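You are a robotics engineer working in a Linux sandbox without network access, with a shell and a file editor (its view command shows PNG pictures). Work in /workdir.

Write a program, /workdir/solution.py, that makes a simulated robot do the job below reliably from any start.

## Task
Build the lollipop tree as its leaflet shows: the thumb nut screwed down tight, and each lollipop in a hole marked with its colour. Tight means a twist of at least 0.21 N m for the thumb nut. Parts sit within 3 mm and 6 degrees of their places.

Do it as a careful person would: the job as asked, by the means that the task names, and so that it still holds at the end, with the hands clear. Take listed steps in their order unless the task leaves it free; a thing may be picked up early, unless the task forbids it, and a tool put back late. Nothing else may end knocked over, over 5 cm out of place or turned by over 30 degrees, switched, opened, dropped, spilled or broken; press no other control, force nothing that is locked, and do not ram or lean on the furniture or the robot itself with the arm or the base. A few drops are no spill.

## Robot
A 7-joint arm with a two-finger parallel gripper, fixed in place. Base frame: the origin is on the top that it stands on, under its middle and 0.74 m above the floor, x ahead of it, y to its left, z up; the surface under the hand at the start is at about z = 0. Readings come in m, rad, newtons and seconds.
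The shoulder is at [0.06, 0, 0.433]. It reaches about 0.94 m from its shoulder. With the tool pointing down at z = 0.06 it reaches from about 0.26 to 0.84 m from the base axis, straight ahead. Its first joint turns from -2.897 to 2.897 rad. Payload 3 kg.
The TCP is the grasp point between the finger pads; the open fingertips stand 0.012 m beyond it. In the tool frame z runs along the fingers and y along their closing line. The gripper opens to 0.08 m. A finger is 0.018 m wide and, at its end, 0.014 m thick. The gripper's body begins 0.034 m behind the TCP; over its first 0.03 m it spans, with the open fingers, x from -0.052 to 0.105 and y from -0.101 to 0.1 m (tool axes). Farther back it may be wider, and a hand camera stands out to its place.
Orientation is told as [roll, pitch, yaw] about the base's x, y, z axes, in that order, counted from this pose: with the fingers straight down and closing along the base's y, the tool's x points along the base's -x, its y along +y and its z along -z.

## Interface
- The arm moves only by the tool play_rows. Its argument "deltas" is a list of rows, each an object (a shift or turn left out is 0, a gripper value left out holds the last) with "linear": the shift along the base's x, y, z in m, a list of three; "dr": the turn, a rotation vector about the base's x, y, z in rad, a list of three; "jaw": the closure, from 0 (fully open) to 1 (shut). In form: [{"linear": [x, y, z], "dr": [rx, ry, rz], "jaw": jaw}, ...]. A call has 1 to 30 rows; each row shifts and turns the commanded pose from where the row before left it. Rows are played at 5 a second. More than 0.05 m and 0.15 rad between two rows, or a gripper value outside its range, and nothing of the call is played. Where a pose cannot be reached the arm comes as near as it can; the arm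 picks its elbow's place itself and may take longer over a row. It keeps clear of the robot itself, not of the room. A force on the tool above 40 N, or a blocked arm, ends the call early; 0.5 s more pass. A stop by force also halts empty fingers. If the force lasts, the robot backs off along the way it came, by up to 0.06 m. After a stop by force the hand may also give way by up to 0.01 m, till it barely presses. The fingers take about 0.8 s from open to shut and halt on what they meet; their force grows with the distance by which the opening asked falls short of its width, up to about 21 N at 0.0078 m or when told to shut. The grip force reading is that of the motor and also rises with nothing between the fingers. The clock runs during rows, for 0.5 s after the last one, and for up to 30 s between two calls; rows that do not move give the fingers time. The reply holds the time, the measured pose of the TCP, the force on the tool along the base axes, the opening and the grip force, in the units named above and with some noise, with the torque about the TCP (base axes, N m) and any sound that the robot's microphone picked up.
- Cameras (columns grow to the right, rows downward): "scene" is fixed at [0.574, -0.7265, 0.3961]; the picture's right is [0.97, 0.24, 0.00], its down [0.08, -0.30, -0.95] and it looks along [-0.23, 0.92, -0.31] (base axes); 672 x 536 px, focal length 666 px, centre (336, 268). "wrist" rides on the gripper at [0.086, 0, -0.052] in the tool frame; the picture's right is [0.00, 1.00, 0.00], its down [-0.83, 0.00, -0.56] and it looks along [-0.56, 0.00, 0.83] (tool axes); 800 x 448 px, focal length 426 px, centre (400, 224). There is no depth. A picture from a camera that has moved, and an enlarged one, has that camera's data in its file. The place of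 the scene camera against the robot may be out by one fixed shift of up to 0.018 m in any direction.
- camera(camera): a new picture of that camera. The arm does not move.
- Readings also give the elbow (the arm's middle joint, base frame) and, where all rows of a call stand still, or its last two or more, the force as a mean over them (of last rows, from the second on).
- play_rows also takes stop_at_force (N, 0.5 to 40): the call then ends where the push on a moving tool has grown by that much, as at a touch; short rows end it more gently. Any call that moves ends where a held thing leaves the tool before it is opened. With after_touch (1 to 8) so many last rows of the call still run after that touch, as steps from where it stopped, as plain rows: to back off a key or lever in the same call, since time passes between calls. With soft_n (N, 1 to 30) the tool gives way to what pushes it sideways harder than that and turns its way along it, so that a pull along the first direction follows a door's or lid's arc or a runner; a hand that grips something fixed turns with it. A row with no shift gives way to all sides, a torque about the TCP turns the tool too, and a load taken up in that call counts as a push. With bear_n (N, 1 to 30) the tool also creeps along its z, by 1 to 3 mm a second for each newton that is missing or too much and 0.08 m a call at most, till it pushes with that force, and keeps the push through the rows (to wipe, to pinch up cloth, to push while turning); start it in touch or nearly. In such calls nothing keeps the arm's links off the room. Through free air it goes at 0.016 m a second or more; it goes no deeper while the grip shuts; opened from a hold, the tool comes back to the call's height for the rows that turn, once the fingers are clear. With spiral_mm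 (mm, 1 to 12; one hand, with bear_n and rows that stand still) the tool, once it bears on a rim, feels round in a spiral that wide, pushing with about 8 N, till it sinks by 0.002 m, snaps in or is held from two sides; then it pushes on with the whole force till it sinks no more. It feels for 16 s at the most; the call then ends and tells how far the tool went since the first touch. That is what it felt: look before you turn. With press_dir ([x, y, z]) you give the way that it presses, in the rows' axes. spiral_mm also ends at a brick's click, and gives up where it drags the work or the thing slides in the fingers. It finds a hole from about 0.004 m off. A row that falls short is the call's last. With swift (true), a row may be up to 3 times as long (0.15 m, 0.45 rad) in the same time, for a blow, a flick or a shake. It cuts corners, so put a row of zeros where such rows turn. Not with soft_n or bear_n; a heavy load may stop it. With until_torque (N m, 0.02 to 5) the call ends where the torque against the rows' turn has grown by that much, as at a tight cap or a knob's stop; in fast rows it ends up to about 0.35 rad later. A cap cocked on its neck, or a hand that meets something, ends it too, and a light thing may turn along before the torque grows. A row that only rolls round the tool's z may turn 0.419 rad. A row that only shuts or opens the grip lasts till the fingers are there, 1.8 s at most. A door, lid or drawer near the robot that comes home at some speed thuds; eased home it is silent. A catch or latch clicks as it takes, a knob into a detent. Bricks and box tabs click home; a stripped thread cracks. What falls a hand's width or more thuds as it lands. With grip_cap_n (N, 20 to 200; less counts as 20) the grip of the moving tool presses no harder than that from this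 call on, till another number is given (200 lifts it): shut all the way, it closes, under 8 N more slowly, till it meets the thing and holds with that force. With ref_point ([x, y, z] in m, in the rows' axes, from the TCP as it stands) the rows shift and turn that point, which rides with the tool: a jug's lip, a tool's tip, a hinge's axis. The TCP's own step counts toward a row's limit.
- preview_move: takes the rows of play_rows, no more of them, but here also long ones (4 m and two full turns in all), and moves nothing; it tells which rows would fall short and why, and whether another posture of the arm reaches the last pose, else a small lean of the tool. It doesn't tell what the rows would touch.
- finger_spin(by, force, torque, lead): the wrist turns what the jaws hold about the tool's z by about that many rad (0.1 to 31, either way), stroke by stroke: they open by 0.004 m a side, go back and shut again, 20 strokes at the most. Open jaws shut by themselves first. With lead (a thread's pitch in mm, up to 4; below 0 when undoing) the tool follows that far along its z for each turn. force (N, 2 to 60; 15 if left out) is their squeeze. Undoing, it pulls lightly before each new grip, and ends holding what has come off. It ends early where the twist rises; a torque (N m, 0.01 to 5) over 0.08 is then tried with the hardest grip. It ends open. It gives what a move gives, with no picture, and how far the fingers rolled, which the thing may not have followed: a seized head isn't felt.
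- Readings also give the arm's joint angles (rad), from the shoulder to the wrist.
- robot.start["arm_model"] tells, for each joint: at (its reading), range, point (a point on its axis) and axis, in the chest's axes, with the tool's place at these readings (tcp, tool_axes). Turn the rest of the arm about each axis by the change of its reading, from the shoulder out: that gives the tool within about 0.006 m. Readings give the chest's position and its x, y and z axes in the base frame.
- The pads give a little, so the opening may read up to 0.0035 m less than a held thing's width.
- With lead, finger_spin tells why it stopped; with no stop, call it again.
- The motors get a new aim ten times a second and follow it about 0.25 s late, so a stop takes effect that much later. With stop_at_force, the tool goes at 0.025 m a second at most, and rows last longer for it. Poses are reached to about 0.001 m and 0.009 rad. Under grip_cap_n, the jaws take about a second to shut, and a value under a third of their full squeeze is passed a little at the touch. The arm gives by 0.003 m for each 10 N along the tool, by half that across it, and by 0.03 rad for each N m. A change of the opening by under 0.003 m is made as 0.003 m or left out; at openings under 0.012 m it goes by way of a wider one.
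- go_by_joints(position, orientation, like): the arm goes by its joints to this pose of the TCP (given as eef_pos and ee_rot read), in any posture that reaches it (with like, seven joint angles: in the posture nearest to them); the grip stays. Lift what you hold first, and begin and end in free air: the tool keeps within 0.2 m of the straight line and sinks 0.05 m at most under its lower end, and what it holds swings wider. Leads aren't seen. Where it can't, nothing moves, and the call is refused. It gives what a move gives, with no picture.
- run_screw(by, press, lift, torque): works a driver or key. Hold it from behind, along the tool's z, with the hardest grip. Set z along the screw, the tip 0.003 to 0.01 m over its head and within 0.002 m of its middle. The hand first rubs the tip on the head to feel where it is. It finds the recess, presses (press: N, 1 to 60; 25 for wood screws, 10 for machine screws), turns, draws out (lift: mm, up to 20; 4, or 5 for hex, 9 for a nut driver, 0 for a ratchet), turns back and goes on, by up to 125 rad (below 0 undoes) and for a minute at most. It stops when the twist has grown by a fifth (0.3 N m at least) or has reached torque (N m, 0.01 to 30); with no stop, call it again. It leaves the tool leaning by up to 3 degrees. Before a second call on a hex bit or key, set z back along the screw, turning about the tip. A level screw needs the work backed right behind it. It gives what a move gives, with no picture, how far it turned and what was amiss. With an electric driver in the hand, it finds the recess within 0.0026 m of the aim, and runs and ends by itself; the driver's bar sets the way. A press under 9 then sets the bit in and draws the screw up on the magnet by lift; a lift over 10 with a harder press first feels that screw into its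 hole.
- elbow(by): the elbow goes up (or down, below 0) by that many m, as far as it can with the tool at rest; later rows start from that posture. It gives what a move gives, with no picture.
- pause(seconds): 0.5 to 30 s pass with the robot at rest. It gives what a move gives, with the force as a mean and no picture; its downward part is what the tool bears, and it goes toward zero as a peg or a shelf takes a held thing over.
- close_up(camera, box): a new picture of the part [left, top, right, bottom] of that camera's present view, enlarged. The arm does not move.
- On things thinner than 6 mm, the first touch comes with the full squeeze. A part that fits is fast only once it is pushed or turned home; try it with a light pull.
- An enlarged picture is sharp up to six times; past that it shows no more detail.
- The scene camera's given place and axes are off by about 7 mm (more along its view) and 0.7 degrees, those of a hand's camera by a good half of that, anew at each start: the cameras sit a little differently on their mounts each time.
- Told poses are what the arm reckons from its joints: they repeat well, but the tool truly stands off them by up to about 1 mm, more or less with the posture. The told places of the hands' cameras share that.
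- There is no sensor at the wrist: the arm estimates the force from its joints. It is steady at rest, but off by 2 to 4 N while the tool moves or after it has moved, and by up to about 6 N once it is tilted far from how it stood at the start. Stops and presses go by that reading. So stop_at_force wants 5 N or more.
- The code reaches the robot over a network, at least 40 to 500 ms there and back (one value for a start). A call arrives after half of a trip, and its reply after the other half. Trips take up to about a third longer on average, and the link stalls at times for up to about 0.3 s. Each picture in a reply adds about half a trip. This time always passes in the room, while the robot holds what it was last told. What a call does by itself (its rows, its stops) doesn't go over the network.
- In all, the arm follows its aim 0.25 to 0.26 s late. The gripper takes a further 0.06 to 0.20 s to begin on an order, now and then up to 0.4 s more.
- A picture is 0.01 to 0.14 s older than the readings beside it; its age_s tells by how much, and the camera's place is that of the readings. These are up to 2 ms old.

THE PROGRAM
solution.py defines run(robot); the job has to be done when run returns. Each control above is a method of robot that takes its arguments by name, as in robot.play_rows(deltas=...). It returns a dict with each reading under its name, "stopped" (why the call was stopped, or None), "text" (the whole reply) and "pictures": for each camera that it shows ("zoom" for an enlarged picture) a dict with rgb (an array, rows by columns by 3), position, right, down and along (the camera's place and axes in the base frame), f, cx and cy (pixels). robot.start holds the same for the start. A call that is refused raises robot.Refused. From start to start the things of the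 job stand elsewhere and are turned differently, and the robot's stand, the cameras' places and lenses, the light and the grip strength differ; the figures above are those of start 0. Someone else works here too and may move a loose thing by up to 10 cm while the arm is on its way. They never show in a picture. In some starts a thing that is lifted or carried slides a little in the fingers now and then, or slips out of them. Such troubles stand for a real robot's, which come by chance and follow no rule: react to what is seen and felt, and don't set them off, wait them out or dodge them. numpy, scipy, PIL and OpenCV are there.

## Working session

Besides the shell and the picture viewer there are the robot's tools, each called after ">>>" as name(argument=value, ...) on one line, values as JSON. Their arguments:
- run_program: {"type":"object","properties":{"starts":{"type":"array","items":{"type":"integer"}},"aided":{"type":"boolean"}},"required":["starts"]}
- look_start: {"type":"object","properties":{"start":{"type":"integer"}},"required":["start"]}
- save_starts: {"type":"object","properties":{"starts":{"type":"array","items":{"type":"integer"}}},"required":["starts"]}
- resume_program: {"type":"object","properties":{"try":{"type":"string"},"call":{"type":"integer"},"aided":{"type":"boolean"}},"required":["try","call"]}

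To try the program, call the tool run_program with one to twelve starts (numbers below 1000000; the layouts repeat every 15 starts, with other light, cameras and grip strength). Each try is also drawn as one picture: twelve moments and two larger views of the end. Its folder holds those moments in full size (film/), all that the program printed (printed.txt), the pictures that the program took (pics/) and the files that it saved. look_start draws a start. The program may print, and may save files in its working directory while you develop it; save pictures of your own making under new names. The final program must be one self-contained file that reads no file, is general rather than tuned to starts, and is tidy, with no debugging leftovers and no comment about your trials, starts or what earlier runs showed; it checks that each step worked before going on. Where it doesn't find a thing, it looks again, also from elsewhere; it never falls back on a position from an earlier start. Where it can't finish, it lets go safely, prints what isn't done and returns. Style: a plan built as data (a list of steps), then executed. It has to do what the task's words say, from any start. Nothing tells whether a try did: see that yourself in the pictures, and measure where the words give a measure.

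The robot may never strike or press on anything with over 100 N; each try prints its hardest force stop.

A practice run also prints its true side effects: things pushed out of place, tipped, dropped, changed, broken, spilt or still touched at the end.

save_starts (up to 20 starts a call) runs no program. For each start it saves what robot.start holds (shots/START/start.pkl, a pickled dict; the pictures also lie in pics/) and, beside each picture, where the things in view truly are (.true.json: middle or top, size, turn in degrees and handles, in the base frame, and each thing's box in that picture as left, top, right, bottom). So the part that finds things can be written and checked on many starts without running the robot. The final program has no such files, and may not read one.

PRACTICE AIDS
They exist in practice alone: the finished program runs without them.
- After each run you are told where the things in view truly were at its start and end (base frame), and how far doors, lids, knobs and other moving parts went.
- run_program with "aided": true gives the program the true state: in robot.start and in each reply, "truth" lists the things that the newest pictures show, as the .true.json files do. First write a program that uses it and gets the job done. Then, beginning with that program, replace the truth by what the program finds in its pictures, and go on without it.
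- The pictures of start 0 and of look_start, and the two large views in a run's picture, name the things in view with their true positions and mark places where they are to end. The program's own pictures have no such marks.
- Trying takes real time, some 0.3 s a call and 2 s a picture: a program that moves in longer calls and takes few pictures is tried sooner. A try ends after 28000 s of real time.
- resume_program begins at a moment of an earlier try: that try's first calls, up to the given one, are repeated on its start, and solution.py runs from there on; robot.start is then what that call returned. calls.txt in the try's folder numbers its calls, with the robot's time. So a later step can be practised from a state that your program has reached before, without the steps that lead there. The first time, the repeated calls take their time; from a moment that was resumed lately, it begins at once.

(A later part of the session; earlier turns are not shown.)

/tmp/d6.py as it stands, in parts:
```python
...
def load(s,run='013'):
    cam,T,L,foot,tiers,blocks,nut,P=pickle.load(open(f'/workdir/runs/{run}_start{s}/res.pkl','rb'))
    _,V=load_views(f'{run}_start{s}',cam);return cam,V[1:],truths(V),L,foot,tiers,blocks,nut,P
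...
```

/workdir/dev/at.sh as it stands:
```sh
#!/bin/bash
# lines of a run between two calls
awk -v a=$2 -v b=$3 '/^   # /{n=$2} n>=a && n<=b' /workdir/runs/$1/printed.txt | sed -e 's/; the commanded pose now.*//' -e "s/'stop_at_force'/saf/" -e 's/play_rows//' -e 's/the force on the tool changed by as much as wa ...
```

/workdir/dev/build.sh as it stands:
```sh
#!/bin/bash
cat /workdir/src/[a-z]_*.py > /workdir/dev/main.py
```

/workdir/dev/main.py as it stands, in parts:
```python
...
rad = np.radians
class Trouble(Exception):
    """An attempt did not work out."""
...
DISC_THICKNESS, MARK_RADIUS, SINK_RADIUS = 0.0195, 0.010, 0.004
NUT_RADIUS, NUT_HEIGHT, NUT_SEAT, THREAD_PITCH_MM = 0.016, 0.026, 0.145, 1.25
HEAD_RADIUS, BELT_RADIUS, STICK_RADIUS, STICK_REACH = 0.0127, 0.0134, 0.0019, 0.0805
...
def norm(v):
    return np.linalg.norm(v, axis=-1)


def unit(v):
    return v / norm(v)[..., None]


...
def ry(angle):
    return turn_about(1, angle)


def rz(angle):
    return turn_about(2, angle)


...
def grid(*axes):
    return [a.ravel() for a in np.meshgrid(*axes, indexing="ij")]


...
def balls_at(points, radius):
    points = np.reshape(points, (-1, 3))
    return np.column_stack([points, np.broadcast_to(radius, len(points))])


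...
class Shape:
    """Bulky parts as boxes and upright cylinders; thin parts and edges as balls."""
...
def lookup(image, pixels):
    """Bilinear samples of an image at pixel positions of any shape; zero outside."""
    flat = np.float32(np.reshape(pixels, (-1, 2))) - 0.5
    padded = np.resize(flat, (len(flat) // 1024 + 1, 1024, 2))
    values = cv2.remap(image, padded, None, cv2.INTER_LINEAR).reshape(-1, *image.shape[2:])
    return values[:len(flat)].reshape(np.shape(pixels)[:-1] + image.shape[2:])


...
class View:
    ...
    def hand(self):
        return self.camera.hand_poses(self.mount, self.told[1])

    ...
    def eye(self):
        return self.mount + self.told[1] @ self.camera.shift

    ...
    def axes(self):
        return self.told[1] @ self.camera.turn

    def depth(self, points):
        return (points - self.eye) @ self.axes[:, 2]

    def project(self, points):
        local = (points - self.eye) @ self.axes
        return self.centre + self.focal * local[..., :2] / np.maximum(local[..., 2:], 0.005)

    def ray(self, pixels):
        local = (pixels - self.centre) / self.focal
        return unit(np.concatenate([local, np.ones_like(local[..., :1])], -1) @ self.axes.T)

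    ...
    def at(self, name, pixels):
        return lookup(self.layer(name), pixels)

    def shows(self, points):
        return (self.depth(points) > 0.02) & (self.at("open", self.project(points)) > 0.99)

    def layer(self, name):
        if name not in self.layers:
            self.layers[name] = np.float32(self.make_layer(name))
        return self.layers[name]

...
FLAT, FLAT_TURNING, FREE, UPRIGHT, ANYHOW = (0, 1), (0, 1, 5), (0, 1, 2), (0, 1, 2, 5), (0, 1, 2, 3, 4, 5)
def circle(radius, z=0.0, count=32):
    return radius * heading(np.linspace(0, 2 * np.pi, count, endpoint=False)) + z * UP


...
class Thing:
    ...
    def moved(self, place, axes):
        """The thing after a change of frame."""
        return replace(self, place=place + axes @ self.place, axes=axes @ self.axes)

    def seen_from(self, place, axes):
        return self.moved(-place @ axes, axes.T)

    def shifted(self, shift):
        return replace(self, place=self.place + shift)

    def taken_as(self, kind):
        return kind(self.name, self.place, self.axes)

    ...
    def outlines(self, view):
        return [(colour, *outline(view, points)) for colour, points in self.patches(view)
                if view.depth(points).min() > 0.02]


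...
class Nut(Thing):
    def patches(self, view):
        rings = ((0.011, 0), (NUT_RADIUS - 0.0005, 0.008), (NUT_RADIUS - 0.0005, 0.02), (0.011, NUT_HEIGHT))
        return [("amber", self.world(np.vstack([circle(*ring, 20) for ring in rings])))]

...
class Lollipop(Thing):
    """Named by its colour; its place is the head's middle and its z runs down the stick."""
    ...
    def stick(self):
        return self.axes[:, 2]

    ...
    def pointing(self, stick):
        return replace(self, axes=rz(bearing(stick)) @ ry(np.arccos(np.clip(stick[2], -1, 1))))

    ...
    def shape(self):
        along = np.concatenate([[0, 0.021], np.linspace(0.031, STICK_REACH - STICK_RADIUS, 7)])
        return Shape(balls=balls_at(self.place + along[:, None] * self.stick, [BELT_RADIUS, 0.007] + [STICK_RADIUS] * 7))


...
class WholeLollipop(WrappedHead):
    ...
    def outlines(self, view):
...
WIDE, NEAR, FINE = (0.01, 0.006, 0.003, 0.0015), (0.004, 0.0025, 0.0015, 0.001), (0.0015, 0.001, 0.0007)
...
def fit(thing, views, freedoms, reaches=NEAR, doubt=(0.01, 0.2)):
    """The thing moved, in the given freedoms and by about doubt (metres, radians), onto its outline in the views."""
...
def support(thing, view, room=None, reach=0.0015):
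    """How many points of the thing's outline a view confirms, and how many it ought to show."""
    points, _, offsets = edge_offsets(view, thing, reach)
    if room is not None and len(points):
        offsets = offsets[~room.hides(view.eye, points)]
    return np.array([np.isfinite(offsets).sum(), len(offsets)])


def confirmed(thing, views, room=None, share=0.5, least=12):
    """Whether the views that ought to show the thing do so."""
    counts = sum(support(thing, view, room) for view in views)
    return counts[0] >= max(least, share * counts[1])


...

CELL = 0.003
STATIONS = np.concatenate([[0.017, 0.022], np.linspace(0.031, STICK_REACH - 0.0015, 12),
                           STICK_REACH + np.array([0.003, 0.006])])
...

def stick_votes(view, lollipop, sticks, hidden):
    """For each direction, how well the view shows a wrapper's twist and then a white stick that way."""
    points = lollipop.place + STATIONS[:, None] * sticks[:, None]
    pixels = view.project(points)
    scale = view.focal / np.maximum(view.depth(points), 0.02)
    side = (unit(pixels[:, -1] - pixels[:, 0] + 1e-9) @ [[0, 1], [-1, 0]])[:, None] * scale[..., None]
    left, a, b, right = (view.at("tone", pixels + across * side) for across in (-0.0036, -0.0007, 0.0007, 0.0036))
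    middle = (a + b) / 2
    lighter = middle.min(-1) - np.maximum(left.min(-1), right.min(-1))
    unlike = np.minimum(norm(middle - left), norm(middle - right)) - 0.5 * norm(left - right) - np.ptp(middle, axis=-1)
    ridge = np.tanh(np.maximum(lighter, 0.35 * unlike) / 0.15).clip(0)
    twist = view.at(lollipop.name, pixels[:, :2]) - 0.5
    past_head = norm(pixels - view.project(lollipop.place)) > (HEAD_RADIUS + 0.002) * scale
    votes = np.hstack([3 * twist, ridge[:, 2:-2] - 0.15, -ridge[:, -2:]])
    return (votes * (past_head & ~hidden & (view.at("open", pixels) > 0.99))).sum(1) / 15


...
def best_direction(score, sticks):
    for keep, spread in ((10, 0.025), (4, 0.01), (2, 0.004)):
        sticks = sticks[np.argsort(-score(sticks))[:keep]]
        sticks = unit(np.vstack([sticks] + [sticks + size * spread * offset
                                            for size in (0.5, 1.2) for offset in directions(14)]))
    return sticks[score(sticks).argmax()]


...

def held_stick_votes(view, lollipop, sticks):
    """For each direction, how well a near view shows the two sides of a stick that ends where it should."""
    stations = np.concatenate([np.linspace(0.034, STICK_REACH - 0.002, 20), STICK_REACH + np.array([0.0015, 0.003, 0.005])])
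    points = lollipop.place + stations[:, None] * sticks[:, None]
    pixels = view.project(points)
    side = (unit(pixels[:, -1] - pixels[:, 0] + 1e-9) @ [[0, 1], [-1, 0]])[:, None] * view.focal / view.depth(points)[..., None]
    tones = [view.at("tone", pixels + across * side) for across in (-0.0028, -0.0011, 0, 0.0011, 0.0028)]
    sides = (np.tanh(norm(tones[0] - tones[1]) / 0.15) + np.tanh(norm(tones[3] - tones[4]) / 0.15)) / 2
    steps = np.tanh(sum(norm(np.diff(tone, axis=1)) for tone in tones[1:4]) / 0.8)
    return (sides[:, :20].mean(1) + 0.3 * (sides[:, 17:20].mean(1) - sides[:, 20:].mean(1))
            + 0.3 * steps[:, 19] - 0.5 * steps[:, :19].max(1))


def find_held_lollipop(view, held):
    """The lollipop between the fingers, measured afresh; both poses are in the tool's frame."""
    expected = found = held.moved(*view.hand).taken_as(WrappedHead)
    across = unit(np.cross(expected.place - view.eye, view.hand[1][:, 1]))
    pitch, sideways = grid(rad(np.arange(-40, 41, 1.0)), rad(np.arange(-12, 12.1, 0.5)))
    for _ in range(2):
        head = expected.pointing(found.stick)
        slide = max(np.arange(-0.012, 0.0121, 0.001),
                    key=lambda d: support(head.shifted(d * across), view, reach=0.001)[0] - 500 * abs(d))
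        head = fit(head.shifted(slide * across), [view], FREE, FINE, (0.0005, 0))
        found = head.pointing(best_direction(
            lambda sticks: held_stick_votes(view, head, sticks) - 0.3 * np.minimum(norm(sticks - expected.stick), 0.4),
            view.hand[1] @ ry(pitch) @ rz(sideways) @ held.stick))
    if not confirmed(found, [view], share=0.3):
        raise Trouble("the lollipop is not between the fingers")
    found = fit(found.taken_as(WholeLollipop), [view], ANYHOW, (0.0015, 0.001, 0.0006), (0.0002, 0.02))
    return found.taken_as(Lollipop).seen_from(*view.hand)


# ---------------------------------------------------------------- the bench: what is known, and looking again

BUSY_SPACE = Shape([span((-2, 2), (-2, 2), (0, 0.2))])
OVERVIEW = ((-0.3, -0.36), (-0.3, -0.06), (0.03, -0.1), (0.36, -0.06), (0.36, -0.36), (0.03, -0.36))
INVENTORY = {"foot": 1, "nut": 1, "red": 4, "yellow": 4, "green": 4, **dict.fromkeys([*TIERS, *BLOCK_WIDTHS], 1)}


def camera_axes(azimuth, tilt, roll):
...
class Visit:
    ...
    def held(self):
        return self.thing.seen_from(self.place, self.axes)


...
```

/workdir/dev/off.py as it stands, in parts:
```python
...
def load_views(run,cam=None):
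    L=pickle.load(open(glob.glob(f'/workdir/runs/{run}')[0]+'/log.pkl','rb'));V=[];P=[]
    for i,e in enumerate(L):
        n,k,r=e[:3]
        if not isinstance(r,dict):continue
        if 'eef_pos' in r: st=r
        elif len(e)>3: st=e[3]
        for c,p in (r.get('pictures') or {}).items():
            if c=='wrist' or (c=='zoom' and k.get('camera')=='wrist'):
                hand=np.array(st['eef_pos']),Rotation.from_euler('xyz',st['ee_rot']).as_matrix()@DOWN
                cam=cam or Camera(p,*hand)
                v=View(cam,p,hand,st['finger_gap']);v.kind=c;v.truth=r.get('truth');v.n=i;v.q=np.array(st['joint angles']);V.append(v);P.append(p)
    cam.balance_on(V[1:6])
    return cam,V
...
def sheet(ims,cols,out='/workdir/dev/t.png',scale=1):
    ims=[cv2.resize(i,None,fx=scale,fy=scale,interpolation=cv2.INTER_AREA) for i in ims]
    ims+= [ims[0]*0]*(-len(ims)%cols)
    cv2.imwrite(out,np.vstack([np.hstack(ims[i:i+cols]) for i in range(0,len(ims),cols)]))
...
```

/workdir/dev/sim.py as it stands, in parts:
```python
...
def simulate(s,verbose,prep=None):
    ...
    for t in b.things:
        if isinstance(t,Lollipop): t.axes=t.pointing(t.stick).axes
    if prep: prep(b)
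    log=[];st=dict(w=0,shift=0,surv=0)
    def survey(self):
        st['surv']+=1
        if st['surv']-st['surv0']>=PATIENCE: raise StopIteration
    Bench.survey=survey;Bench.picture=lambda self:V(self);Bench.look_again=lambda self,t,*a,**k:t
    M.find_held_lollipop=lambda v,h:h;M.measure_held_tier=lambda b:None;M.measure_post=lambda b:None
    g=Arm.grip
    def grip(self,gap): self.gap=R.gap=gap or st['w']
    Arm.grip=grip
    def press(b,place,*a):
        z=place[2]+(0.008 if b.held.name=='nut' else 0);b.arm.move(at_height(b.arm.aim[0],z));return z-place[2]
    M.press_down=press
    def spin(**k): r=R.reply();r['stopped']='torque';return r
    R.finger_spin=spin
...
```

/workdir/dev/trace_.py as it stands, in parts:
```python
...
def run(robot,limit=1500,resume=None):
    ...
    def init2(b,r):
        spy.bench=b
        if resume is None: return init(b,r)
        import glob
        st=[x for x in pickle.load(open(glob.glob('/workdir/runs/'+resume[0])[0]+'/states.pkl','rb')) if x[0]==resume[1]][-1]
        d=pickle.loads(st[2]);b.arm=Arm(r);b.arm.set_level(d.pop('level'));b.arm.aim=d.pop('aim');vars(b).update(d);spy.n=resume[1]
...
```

```bash
cd /workdir && dev/at.sh 014_start8 322 343 150 | grep -v 'go_by'; grep -A1 '^> find_held' runs/014_start8/printed.txt | grep -v '^--' | sed 's/find_held_lollipop//' | paste - - | cut -c1-150; python - <<'E'
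import sys; sys.path.insert(0,'/workdir/dev')
from off import *
cam,V=load_views('014_start8')
ims=[v.rgb[:,:,::-1].copy() for v in V if 322<v.n<366];print([v.n for v in V if 322<v.n<366])
sheet(ims,2,scale=.75)
E
```

```text
   # 322 camera
> find_held_lollipop @322 red [0.0001 0.     0.0068]>[0.756 0.    0.655]
< find_held_lollipop red [-0.0017  0.0001  0.0088]>[ 0.786 -0.004  0.619] 0.2s
> carry @322 red [0.466  0.0194 0.12  ] c0.4 gap42 a51 f0 off[-2  0  9] legs1/1
   # 326  {saf: 8, 'rows': 1} t728 [0.4737 0.0205 0.1478] F [-0.2  2.5 -1.3] g 0.0248 
   # 327 camera
> find_held_lollipop @327 red [-0.0017  0.0001  0.0088]>[ 0.786 -0.004  0.619]
< find_held_lollipop red [-0.0013  0.0004  0.0102]>[ 0.749 -0.002  0.662] 0.2s
   # 328  {'rows': 2} t729 [0.4734 0.0206 0.1701] F [-1.9  0.6 -1.2] g 0.0248 
> measure_over_table @328
   # 332 camera
> find_held_lollipop @332 red [-0.0017  0.0001  0.0088]>[ 0.786 -0.004  0.619]
< find_held_lollipop red [-0.0017  0.0003  0.0106]>[ 0.755 -0.002  0.656] 0.2s
> carry @332 red [0.466  0.0194 0.12  ] c0.4 gap42 a48 f0 off[-2  0 11] legs1/1
   # 336  {saf: 8, 'rows': 1} t745 [0.475  0.0196 0.1496] F [-0.5  1.4 -0.5] g 0.0248 
   # 337 camera
> find_held_lollipop @337 red [-0.0017  0.0003  0.0106]>[ 0.755 -0.002  0.656]
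< find_held_lollipop red [-0.0017  0.0003  0.0105]>[0.784 0.    0.621] 0.2s
   # 338  {'rows': 2} t746 [0.4748 0.0198 0.1718] F [-1.1  1.2 -1. ] g 0.0248 
> measure_over_table @338
   # 342 camera
> find_held_lollipop @342 red [-0.0017  0.0003  0.0106]>[ 0.755 -0.002  0.656]
< find_held_lollipop red [-0.0025  0.0003  0.0115]>[0.699 0.    0.715] 0.2s
> carry @342 red [0.466  0.0194 0.12  ] c0.4 gap42 a44 f0 off[-2  0 12] legs1/1
>  @151 green [-0.0028 -0.      0.0047]>[ 0.695 -0.001  0.719]	<  green [-0.0037  0.0004  0.0052]>[ 0.706 -0.003  0.708] 0.2s
>  @156 green [-0.0037  0.0004  0.0052]>[ 0.706 -0.003  0.708]	<  green [-0.0044  0.0003  0.0056]>[0.879 0.117 0.463] 0.2s
>  @162 green [-0.0037  0.0004  0.0052]>[ 0.706 -0.003  0.708]	<  green [-0.0038  0.0003  0.0055]>[ 0.707 -0.006  0.707] 0.2s
>  @168 green [-0.0038  0.0003  0.0055]>[ 0.707 -0.006  0.707]	<  green [-0.0048  0.0003  0.0054]>[0.879 0.112 0.464] 0.2s
>  @174 green [-0.0038  0.0003  0.0055]>[ 0.707 -0.006  0.707]	<  green [-0.0038  0.0002  0.0055]>[ 0.709 -0.006  0.705] 0.2s
>  @194 green [-0.0002  0.      0.0071]>[0.74  0.405 0.537]	<  green [-0.001   0.      0.0074]>[0.749 0.402 0.526] 0.2s
>  @200 green [-0.001   0.      0.0074]>[0.749 0.402 0.526]	<  green [-0.0017  0.0002  0.0072]>[0.761 0.396 0.513] 0.2s
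>  @227 green [-0.0028 -0.      0.005 ]>[ 0.756 -0.002  0.654]	<  green [-0.0031  0.0003  0.0055]>[ 0.772 -0.004  0.635] 0.2s
>  @232 green [-0.0031  0.0003  0.0055]>[ 0.772 -0.004  0.635]	<  green [-0.0033  0.0001  0.0059]>[0.773 0.004 0.635] 0.2s
>  @258 green [-0.0033  0.      0.0052]>[ 0.752 -0.002  0.659]	<  green [-0.0036  0.0003  0.0046]>[0.762 0.003 0.648] 0.2s
>  @262 green [-0.0036  0.0003  0.0046]>[0.762 0.003 0.648]	<  green [-0.0034  0.0001  0.0048]>[0.757 0.009 0.653] 0.2s
>  @276 red [-0.0032  0.      0.0054]>[ 0.752 -0.004  0.659]	<  red [-0.0036  0.0002  0.0053]>[ 0.734 -0.003  0.679] 0.2s
>  @284 red [-0.0036  0.0002  0.0053]>[ 0.734 -0.003  0.679]	<  red [-0.0037  0.0003  0.0054]>[ 0.729 -0.003  0.684] 0.2s
>  @299 red [-0.0032  0.      0.0052]>[0.791 0.21  0.574]	<  red [-0.0042  0.      0.0056]>[0.808 0.205 0.553] 0.2s
>  @305 red [-0.0042  0.      0.0056]>[0.808 0.205 0.553]	<  red [-0.0044  0.0002  0.0058]>[0.81  0.203 0.55 ] 0.2s
>  @319 red [0.0001 0.     0.0068]>[0.756 0.    0.655]	<  red [-0.0002  0.0002  0.0069]>[ 0.805 -0.004  0.593] 0.2s
>  @322 red [0.0001 0.     0.0068]>[0.756 0.    0.655]	<  red [-0.0017  0.0001  0.0088]>[ 0.786 -0.004  0.619] 0.2s
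>  @327 red [-0.0017  0.0001  0.0088]>[ 0.786 -0.004  0.619]	<  red [-0.0013  0.0004  0.0102]>[ 0.749 -0.002  0.662] 0.2s
>  @332 red [-0.0017  0.0001  0.0088]>[ 0.786 -0.004  0.619]	<  red [-0.0017  0.0003  0.0106]>[ 0.755 -0.002  0.656] 0.2s
>  @337 red [-0.0017  0.0003  0.0106]>[ 0.755 -0.002  0.656]	<  red [-0.0017  0.0003  0.0105]>[0.784 0.    0.621] 0.2s
>  @342 red [-0.0017  0.0003  0.0106]>[ 0.755 -0.002  0.656]	<  red [-0.0025  0.0003  0.0115]>[0.699 0.    0.715] 0.2s
>  @390 red [-0.0031  0.      0.005 ]>[ 0.56  -0.001  0.828]	<  red [-0.003   0.0003  0.0058]>[ 0.559 -0.001  0.829] 0.2s
>  @395 red [-0.003   0.0003  0.0058]>[ 0.559 -0.001  0.829]	<  red [-0.0035  0.0001  0.0064]>[0.566 0.003 0.824] 0.2s
>  @411 yellow [-0.0034  0.      0.0051]>[0.632 0.003 0.775]	<  yellow [-0.0037  0.0002  0.005 ]>[ 0.617 -0.003  0.787] 0.2s
>  @416 yellow [-0.0037  0.0002  0.005 ]>[ 0.617 -0.003  0.787]	<  yellow [-0.0039  0.0005  0.0052]>[ 0.635 -0.01   0.773] 0.2s
>  @430 yellow [0.0001 0.     0.0076]>[0.74  0.41  0.534]	<  yellow [-0.0003 -0.0001  0.0073]>[0.756 0.399 0.519] 0.2s
>  @434 yellow [-0.0003 -0.0001  0.0073]>[0.756 0.399 0.519]	<  yellow [ 0.0013 -0.0003  0.0094]>[0.711 0.535 0.455] 0.2s
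>  @439 yellow [-0.0003 -0.0001  0.0073]>[0.756 0.399 0.519]	<  yellow [ 0.0008 -0.0002  0.0101]>[0.72  0.534 0.443] 0.2s
>  @450 yellow [ 0.0008 -0.0002  0.0101]>[0.72  0.534 0.443]	<  yellow [ 0.0007 -0.0005  0.0099]>[0.721 0.538 0.437] 0.2s
>  @469 yellow [-0.0026  0.      0.0048]>[0.74  0.404 0.538]	<  yellow [-0.0024 -0.0001  0.005 ]>[0.758 0.401 0.515] 0.2s
>  @474 yellow [-0.0024 -0.0001  0.005 ]>[0.758 0.401 0.515]	<  yellow [-0.0023  0.      0.005 ]>[0.742 0.436 0.51 ] 0.2s
>  @479 yellow [-0.0024 -0.0001  0.005 ]>[0.758 0.401 0.515]	<  yellow [-0.0024 -0.      0.0053]>[0.741 0.463 0.487] 0.2s
>  @484 yellow [-0.0024 -0.      0.0053]>[0.741 0.463 0.487]	<  yellow [-0.0025 -0.0001  0.0053]>[0.738 0.468 0.486] 0.2s
>  @499 yellow [-0.0031  0.      0.0053]>[ 0.741 -0.403  0.537]	<  yellow [-0.003   0.0005  0.0055]>[ 0.754 -0.404  0.518] 0.2s
[327, 332, 337, 342, 349, 364]
```

View /workdir/dev/t.png

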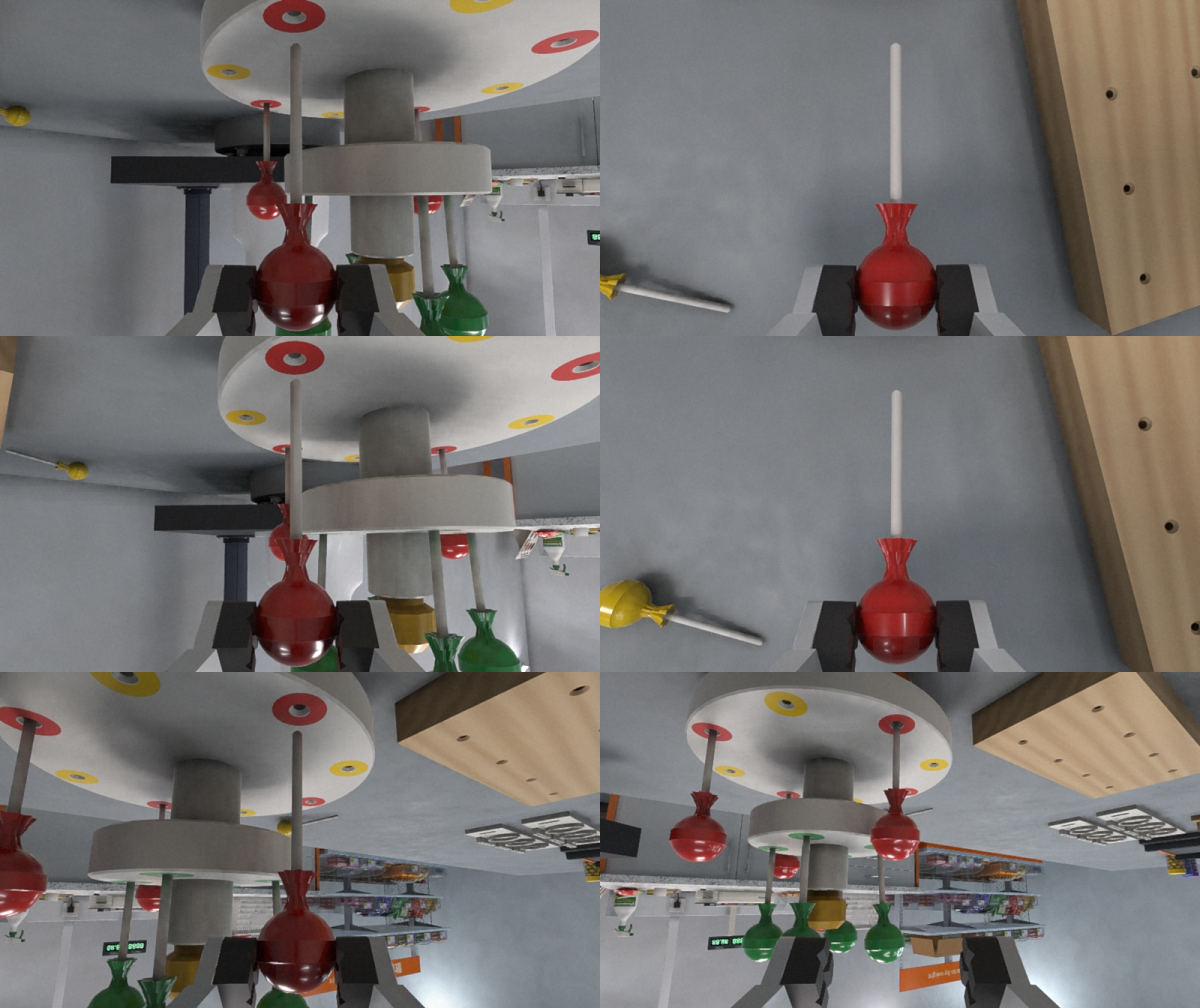

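```bash
cd /workdir && export OMP_NUM_THREADS=1 OPENBLAS_NUM_THREADS=1; cat > dev/held.py <<'E'
import sys,re; sys.path.insert(0,'/workdir/dev')
from off import *
def cases(run):
    d=glob.glob(f'/workdir/runs/{run}')[0];st=pickle.load(open(d+'/states.pkl','rb'));cam=pickle.loads(st[-1][2])['camera'];bal=cam.balance
    _,V=load_views(run,cam);cam.balance=bal;V={v.n:v for v in V};out=[]
    for m in re.finditer(r'> find_held_lollipop @(\d+) (\w+) \[(.*?)\]>\[(.*?)\]',open(d+'/printed.txt').read()):
        p,s=(np.array(m.group(k).split(),float) for k in (3,4))
        if int(m.group(1)) in V: out.append((V[int(m.group(1))],Lollipop(m.group(2),p,np.eye(3)).pointing(unit(s))))
    return out
def angles(h): return '%5.1f %5.1f'%(np.degrees(np.arctan2(h.stick[0],h.stick[2])),np.degrees(np.arcsin(h.stick[1])))
def pic(v,h):
    w=h.moved(*v.hand).taken_as(WholeLollipop);im=v.rgb[:,:,::-1].copy()
    for c,p,n in w.outlines(v):
        for x in v.project(p): im[int(np.clip(x[1],0,447)),int(np.clip(x[0],0,799))]=(255,0,255)
    x=int(np.clip(v.project(w.tip)[0]/2+200-120,0,560));im=im[:,x:x+240].copy();cv2.putText(im,str(v.n),(3,440),0,.6,(255,255,0),2)
    return im
E
python - <<'E'
import sys; sys.path.insert(0,'/workdir/dev')
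from held import *
C=[c for c in cases('014_start8') if c[0].n in (156,162,327,332,337)]
sheet([pic(v,find_held_lollipop(v,h)) for v,h in C],5,scale=1.3)
E
```

```text
(no output)
```

View /workdir/dev/t.png

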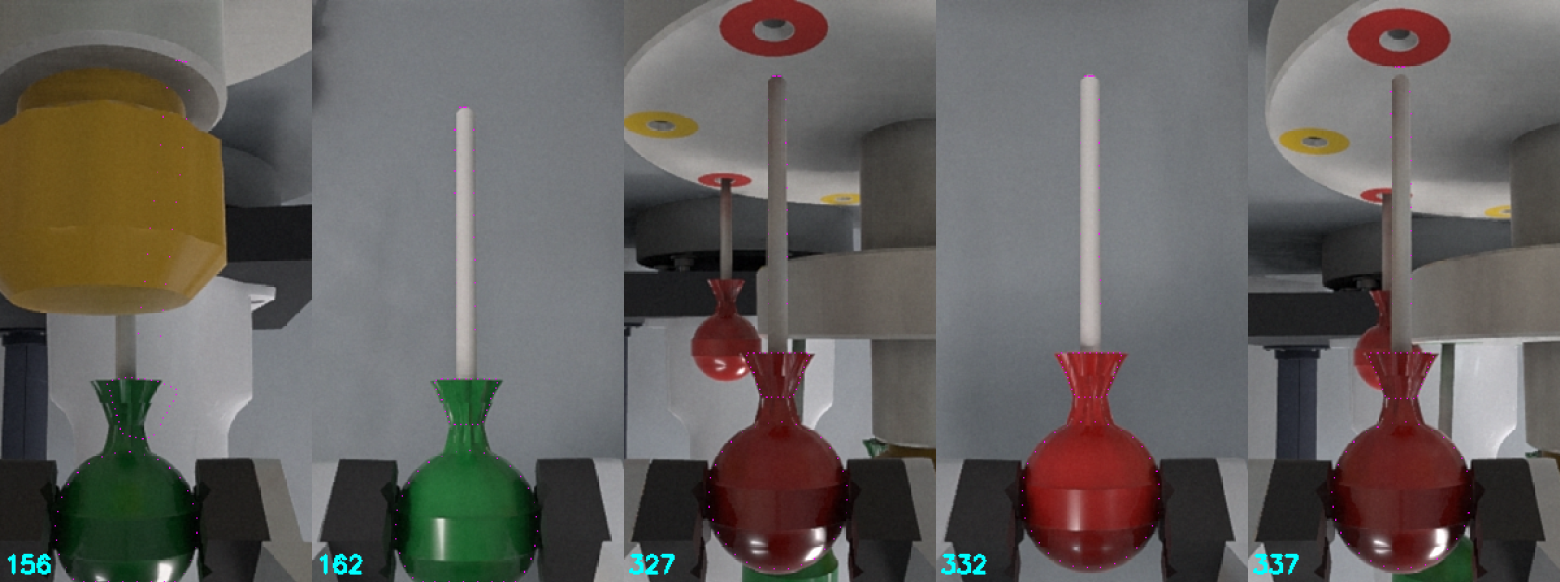

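```bash
cd /workdir && export OMP_NUM_THREADS=1 OPENBLAS_NUM_THREADS=1; python - <<'E'
import sys; sys.path.insert(0,'/workdir/dev')
from held import *
d='/workdir/runs/014_start8';st=pickle.load(open(d+'/states.pkl','rb'));cam=pickle.loads(st[-1][2])['camera'];bal=cam.balance
_,V=load_views('014_start8',cam);cam.balance=bal
c=np.array([.4079,-.0311,.145]);ims=[]
L=[(v,v.eye-c-.013*UP) for v in V if v.n>144 and v.shows(c) and v.shows(c+.028*UP)]
L=[(v,e) for v,e in L if abs(e[2])<.35*norm(e) and norm(e)<.2]
for v,e in sorted(L,key=lambda x:abs(x[1][2])/norm(x[1]))[:3]:
    side=unit(np.cross(UP,e));x,z=np.meshgrid(np.arange(-20,20,.1)*1e-3,np.arange(32,-5,-.1)*1e-3)
    im=lookup(v.rgb,v.project(c+x[...,None]*side+z[...,None]*UP))[:,:,::-1];im=np.uint8(np.clip(im*1.5,0,255))
    im[::50,::2]=(255,0,255);im[::2,::50]=(255,0,255);ims.append(im);print(v.n,e)
sheet(ims,3)
E
```

```text
200 [0.0416 0.1309 0.0102]
232 [ 0.0342 -0.133   0.013 ]
262 [ 0.1367 -0.0323  0.014 ]
```

View /workdir/dev/t.png

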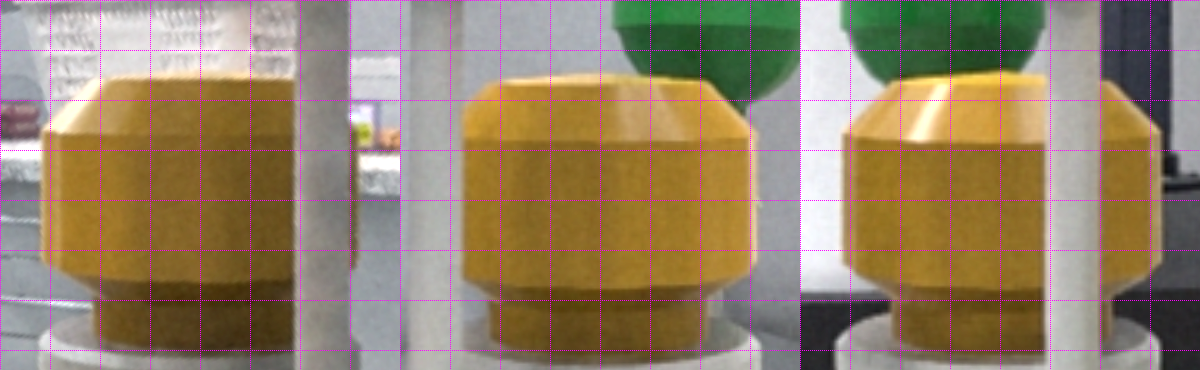

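```bash
cd /workdir && export OMP_NUM_THREADS=1 OPENBLAS_NUM_THREADS=1; python - <<'E'
import sys; sys.path.insert(0,'/workdir/dev')
from held import *
C=cases('014_start8');ims=[]
for v,h in C:
    if v.n in (156,168):continue
    f=find_held_lollipop(v,h).moved(*v.hand);p=v.project(f.tip)
    x,y=np.meshgrid(np.arange(-20,20,.34),np.arange(-20,30,.34));im=np.uint8(np.clip(lookup(v.rgb,p+np.stack([x,y],-1))[:,:,::-1]*1.2,0,255))
    e=f.taken_as(WholeLollipop).outlines(v)[-1][1][-6:]
    for q in (v.project(e)-p+20)/.34: cv2.circle(im,(int(q[0]),int(q[1])),1,(255,0,255),-1)
    cv2.putText(im,str(v.n),(3,140),0,.5,(255,255,0),1);ims.append(im)
sheet(ims,11)
E
```

```text
(no output)
```

View /workdir/dev/t.png

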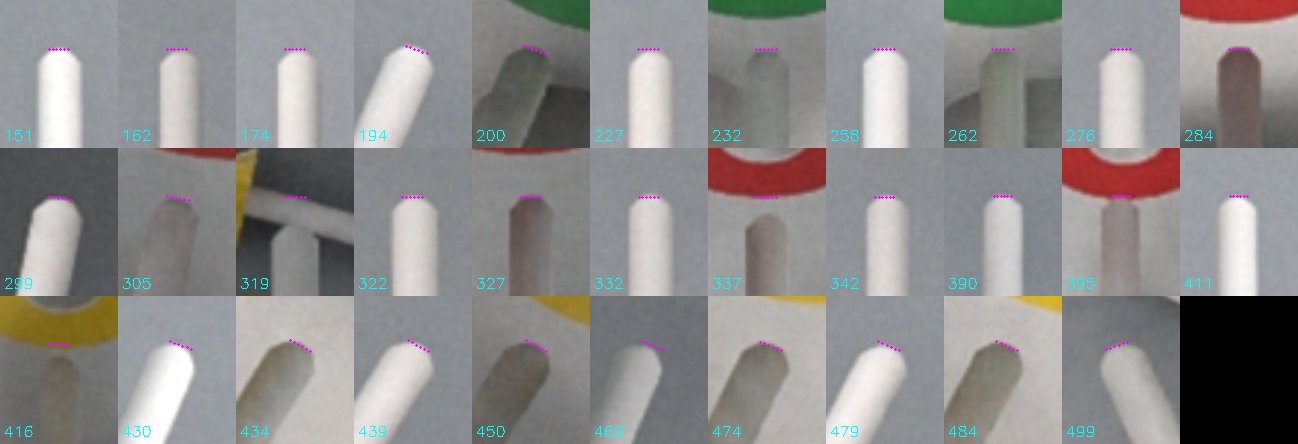

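```bash
cd /workdir && export OMP_NUM_THREADS=1 OPENBLAS_NUM_THREADS=1; python - <<'E'
s=open('src/f_find.py').read()
a=s.index('def held_stick_votes')
s=s[:a]+'''def held_stick_votes(view, lollipop, sticks):
    """For each direction, how well a near view shows the two sides of a stick that ends where it should."""
    stations = np.concatenate([np.linspace(0.034, STICK_REACH - 0.005, 14),
                               STICK_REACH + 0.001 * np.array([-3.4, -2.6, -1.8, -1.0, -0.4, 0.7, 1.3, 2.0])])
    points = lollipop.place + stations[:, None] * sticks[:, None]
    pixels = view.project(points)
    side = sideways(pixels) * view.focal / view.depth(points)[..., None]
    left, a, middle, b, right = (view.at("tone", pixels + across * side) for across in (-0.0028, -0.001, 0, 0.001, 0.0028))
    sides = (np.tanh(norm(left - a) / 0.12) + np.tanh(norm(right - b) / 0.12)) / 2
    core = (a + 2 * middle + b) / 4
    ridge, steps = norm(core - left) + norm(core - right) - norm(left - right), norm(np.diff(core, axis=1))
    ending = (ridge[:, 14:19].min(1) - ridge[:, 19:].max(1)) / (ridge[:, 14:].max(1) + 0.04)
    evenness = (steps[:, 18] - steps[:, 10:17].max(1)) / (steps[:, 10:19].max(1) + 0.04)
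    return sides[:, :18].mean(1) + 0.3 * ending + 0.2 * evenness


def find_held_lollipop(view, held):
    """The lollipop between the fingers, measured afresh as far as the view shows it; poses are in the tool's frame."""
    expected = found = held.moved(*view.hand).taken_as(WrappedHead)
    across = unit(np.cross(expected.place - view.eye, view.hand[1][:, 1]))
    pitch, skew = grid(rad(np.arange(-30, 31, 0.75)), rad(np.arange(-14, 14.1, 0.5)))
    for _ in range(2):
        head = expected.pointing(found.stick)
        slide = max(np.arange(-0.012, 0.0121, 0.001),
                    key=lambda d: support(head.shifted(d * across), view, reach=0.001)[0] - 500 * abs(d))
        head = fit(head.shifted(slide * across), [view], FREE, FINE, (0.0005, 0))
        stick = best_direction(
            lambda sticks: held_stick_votes(view, head, sticks) - 0.4 * np.minimum(norm(sticks - expected.stick), 0.3),
            view.hand[1] @ ry(pitch) @ rz(skew) @ held.stick)
        clear = held_stick_votes(view, head, stick[None])[0] > CLEAR_STICK
        DEBUG.append(held_stick_votes(view, head, stick[None])[0])
        found = head.pointing(stick if clear else expected.stick)
    if not confirmed(found, [view], share=0.3):
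        raise Trouble("the lollipop is not between the fingers")
    if clear:
        found = fit(found.taken_as(WholeLollipop), [view], ANYHOW, (0.0006, 0.0004), (0.0002, 0.01))
    return found.taken_as(Lollipop).seen_from(*view.hand)
DEBUG=[]
'''
s=s.replace('''    side = (unit(pixels[:, -1] - pixels[:, 0] + 1e-9) @ [[0, 1], [-1, 0]])[:, None] * scale[..., None]
''','''    side = sideways(pixels) * scale[..., None]
''').replace('''def stick_votes(view''','''def sideways(pixels):
    """For lines of pixels, the direction across each."""
    return (unit(pixels[:, -1] - pixels[:, 0] + 1e-9) @ [[0, 1], [-1, 0]])[:, None]


def stick_votes(view''').replace('CELL = 0.003\n','CELL, CLEAR_STICK = 0.003, 0.75\n')
open('src/f_find.py','w').write(s)
s=open('src/e_things.py').read()
s=s.replace("rings = ((0.011, 0), (NUT_RADIUS - 0.0005, 0.008), (NUT_RADIUS - 0.0005, 0.02), (0.011, NUT_HEIGHT))","rings = ((0.011, 0), (NUT_RADIUS - 0.0006, 0.0057), (NUT_RADIUS - 0.0006, 0.019), (0.011, NUT_HEIGHT))")
s=s.replace("""        along = np.concatenate([[0, 0.021], np.linspace(0.031, STICK_REACH - STICK_RADIUS, 7)])
        return Shape(balls=balls_at(self.place + along[:, None] * self.stick, [BELT_RADIUS, 0.007] + [STICK_RADIUS] * 7))""","""        along = np.concatenate([[0, 0.017, 0.0235], np.linspace(0.033, STICK_REACH - STICK_RADIUS, 7)])
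        sizes = [BELT_RADIUS, 0.0035, 0.0058] + [STICK_RADIUS] * 7
        return Shape(balls=balls_at(self.place + along[:, None] * self.stick, sizes))""")
open('src/e_things.py','w').write(s)
E
sed -i 's/NUT_SEAT, THREAD_PITCH_MM = 0.016, 0.026,/NUT_SEAT, THREAD_PITCH_MM = 0.016, 0.0245,/' src/a_head.py; dev/build.sh; cat > dev/tips.py <<'E'
import sys; sys.path.insert(0,'/workdir/dev')
from held import *
import main as M
C=[c for r in sys.argv[1:] for c in cases(r)];ims=[]
for v,h in C:
    try: g=find_held_lollipop(v,h)
    except Trouble as t: print(v.n,t);g=h
    f=g.moved(*v.hand);p=v.project(f.tip)
    x,y=np.meshgrid(np.arange(-20,20,.4),np.arange(-20,30,.4));im=np.uint8(np.clip(lookup(v.rgb,p+np.stack([x,y],-1))[:,:,::-1]*1.2,0,255))
    e=f.taken_as(WholeLollipop).outlines(v)[-1][1][-6:]
    for q in (v.project(e)-p+20)/.4: cv2.circle(im,(int(q[0]),int(q[1])),1,(255,0,255),-1)
    cv2.putText(im,'%d %.2f'%(v.n,M.DEBUG[-1] if hasattr(M,'DEBUG') else 0),(3,120),0,.45,(255,255,0),1);cv2.putText(im,angles(g),(0,12),0,.42,(255,0,0),1);ims.append(im)
sheet(ims,13)
E
python dev/tips.py 014_start8
```

```text
(no output)
```

View /workdir/dev/t.png

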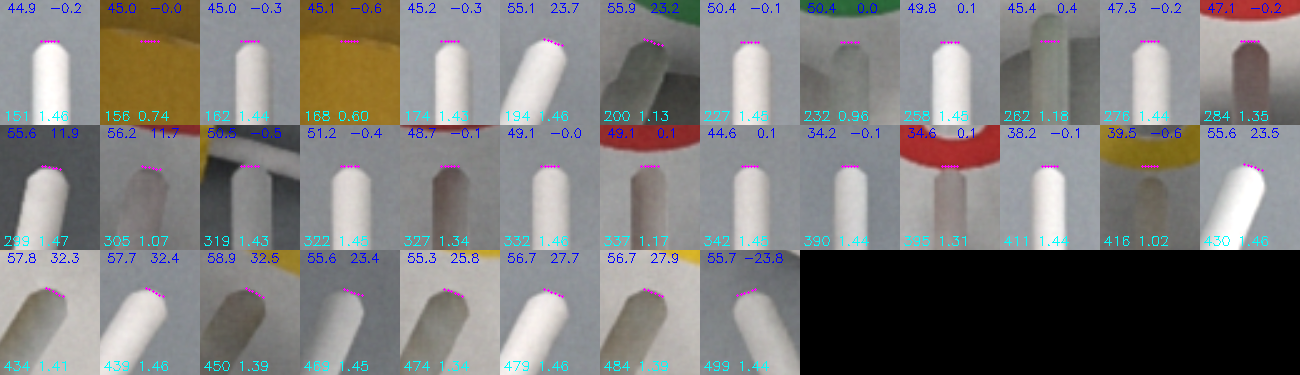

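```bash
cd /workdir && export OMP_NUM_THREADS=1 OPENBLAS_NUM_THREADS=1; python - <<'E'
s=open('src/f_find.py').read()
s=s.replace("""    ending = (ridge[:, 14:19].min(1) - ridge[:, 19:].max(1)) / (ridge[:, 14:].max(1) + 0.04)
""","""    inside, beyond = ridge[:, 15:19].min(1), ridge[:, 19:].mean(1)
    ending = (inside - beyond) / (inside + 2 * beyond + 0.04)
""").replace("0.3 * ending + 0.2 * evenness","0.35 * ending + 0.25 * evenness").replace("(0.0006, 0.0004), (0.0002, 0.01)","(0.0004,), (0.0002, 0.01)").replace("0.003, 0.75","0.003, 0.85")
open('src/f_find.py','w').write(s)
E
dev/build.sh; python dev/tips.py 014_start8
```

```text
(no output)
```

View /workdir/dev/t.png

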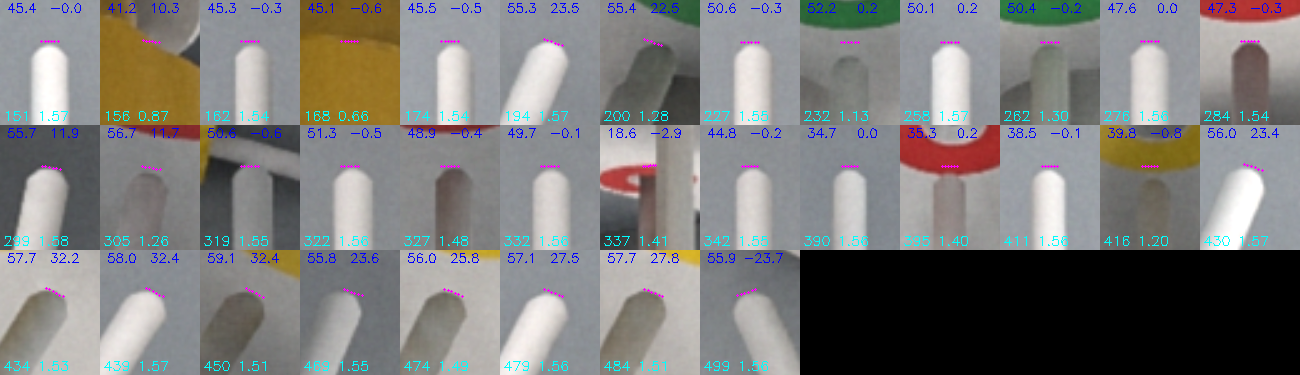

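```bash
cd /workdir && export OMP_NUM_THREADS=1 OPENBLAS_NUM_THREADS=1; python - <<'E'
s=open('src/f_find.py').read()
s=s.replace("[-3.4, -2.6, -1.8, -1.0, -0.4, 0.7, 1.3, 2.0]","[-3.1, -2.3, -1.5, -0.7, 0.0, 1.1, 1.7, 2.4]")
a=s.index('def find_held_lollipop')
s=s[:a]+'''def find_held_lollipop(views, held):
    """The lollipop between the fingers, measured afresh as far as the views show it; poses are in the tool's frame."""
    view, (place, axes) = views[-1], views[-1].hand
    expected = found = held.moved(place, axes).taken_as(WrappedHead)
    across = unit(np.cross(expected.place - view.eye, axes[:, 1]))
    pitch, skew = grid(rad(np.arange(-30, 31, 0.75)), rad(np.arange(-14, 14.1, 0.5)))

    def votes(sticks):
        return np.mean([held_stick_votes(replace_picture(view, other), head, sticks) for other in views], 0)

    def score(sticks):
        moved = norm(view.ray(view.project(head.place + STICK_REACH * sticks)) - unit(expected.tip - view.eye))
        return votes(sticks) + 0.12 * np.exp(-(moved / 0.006) ** 2) - 0.8 * norm(sticks - expected.stick)

    for _ in range(2):
        head = expected.pointing(found.stick)
        slide = max(np.arange(-0.012, 0.0121, 0.001),
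                    key=lambda d: support(head.shifted(d * across), view, reach=0.001)[0] - 500 * abs(d))
        head = fit(head.shifted(slide * across), [view], FREE, FINE, (0.0005, 0))
        stick = best_direction(score, axes @ ry(pitch) @ rz(skew) @ held.stick)
        clear = votes(stick[None])[0] > CLEAR_STICK
        DEBUG.append(votes(stick[None])[0])
        found = head.pointing(stick if clear else expected.stick)
    if not confirmed(found, [view], share=0.3):
        raise Trouble("the lollipop is not between the fingers")
    if clear:
        found = fit(found.taken_as(WholeLollipop), [view], ANYHOW, (0.0004,), (0.0002, 0.01))
    return found.taken_as(Lollipop).seen_from(place, axes)
DEBUG=[]
'''
s=s.replace("held_stick_votes(replace_picture(view, other), head, sticks) for other in views","held_stick_votes(view, other.layer(\"tone\"), head, sticks) for other in views")
s=s.replace("def held_stick_votes(view, lollipop, sticks):","def held_stick_votes(view, tones, lollipop, sticks):").replace('(view.at("tone", pixels + across * side) for across in (-0.0028, -0.001, 0,','(lookup(tones, pixels + across * side) for across in (-0.0028, -0.001, 0,').replace("0.003, 0.85","0.003, 0.9")
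open('src/f_find.py','w').write(s)
E
sed -i 's/find_held_lollipop(v,h)/find_held_lollipop([v],h)/' dev/tips.py; dev/build.sh; python dev/tips.py 014_start8
```

```text
(no output)
```

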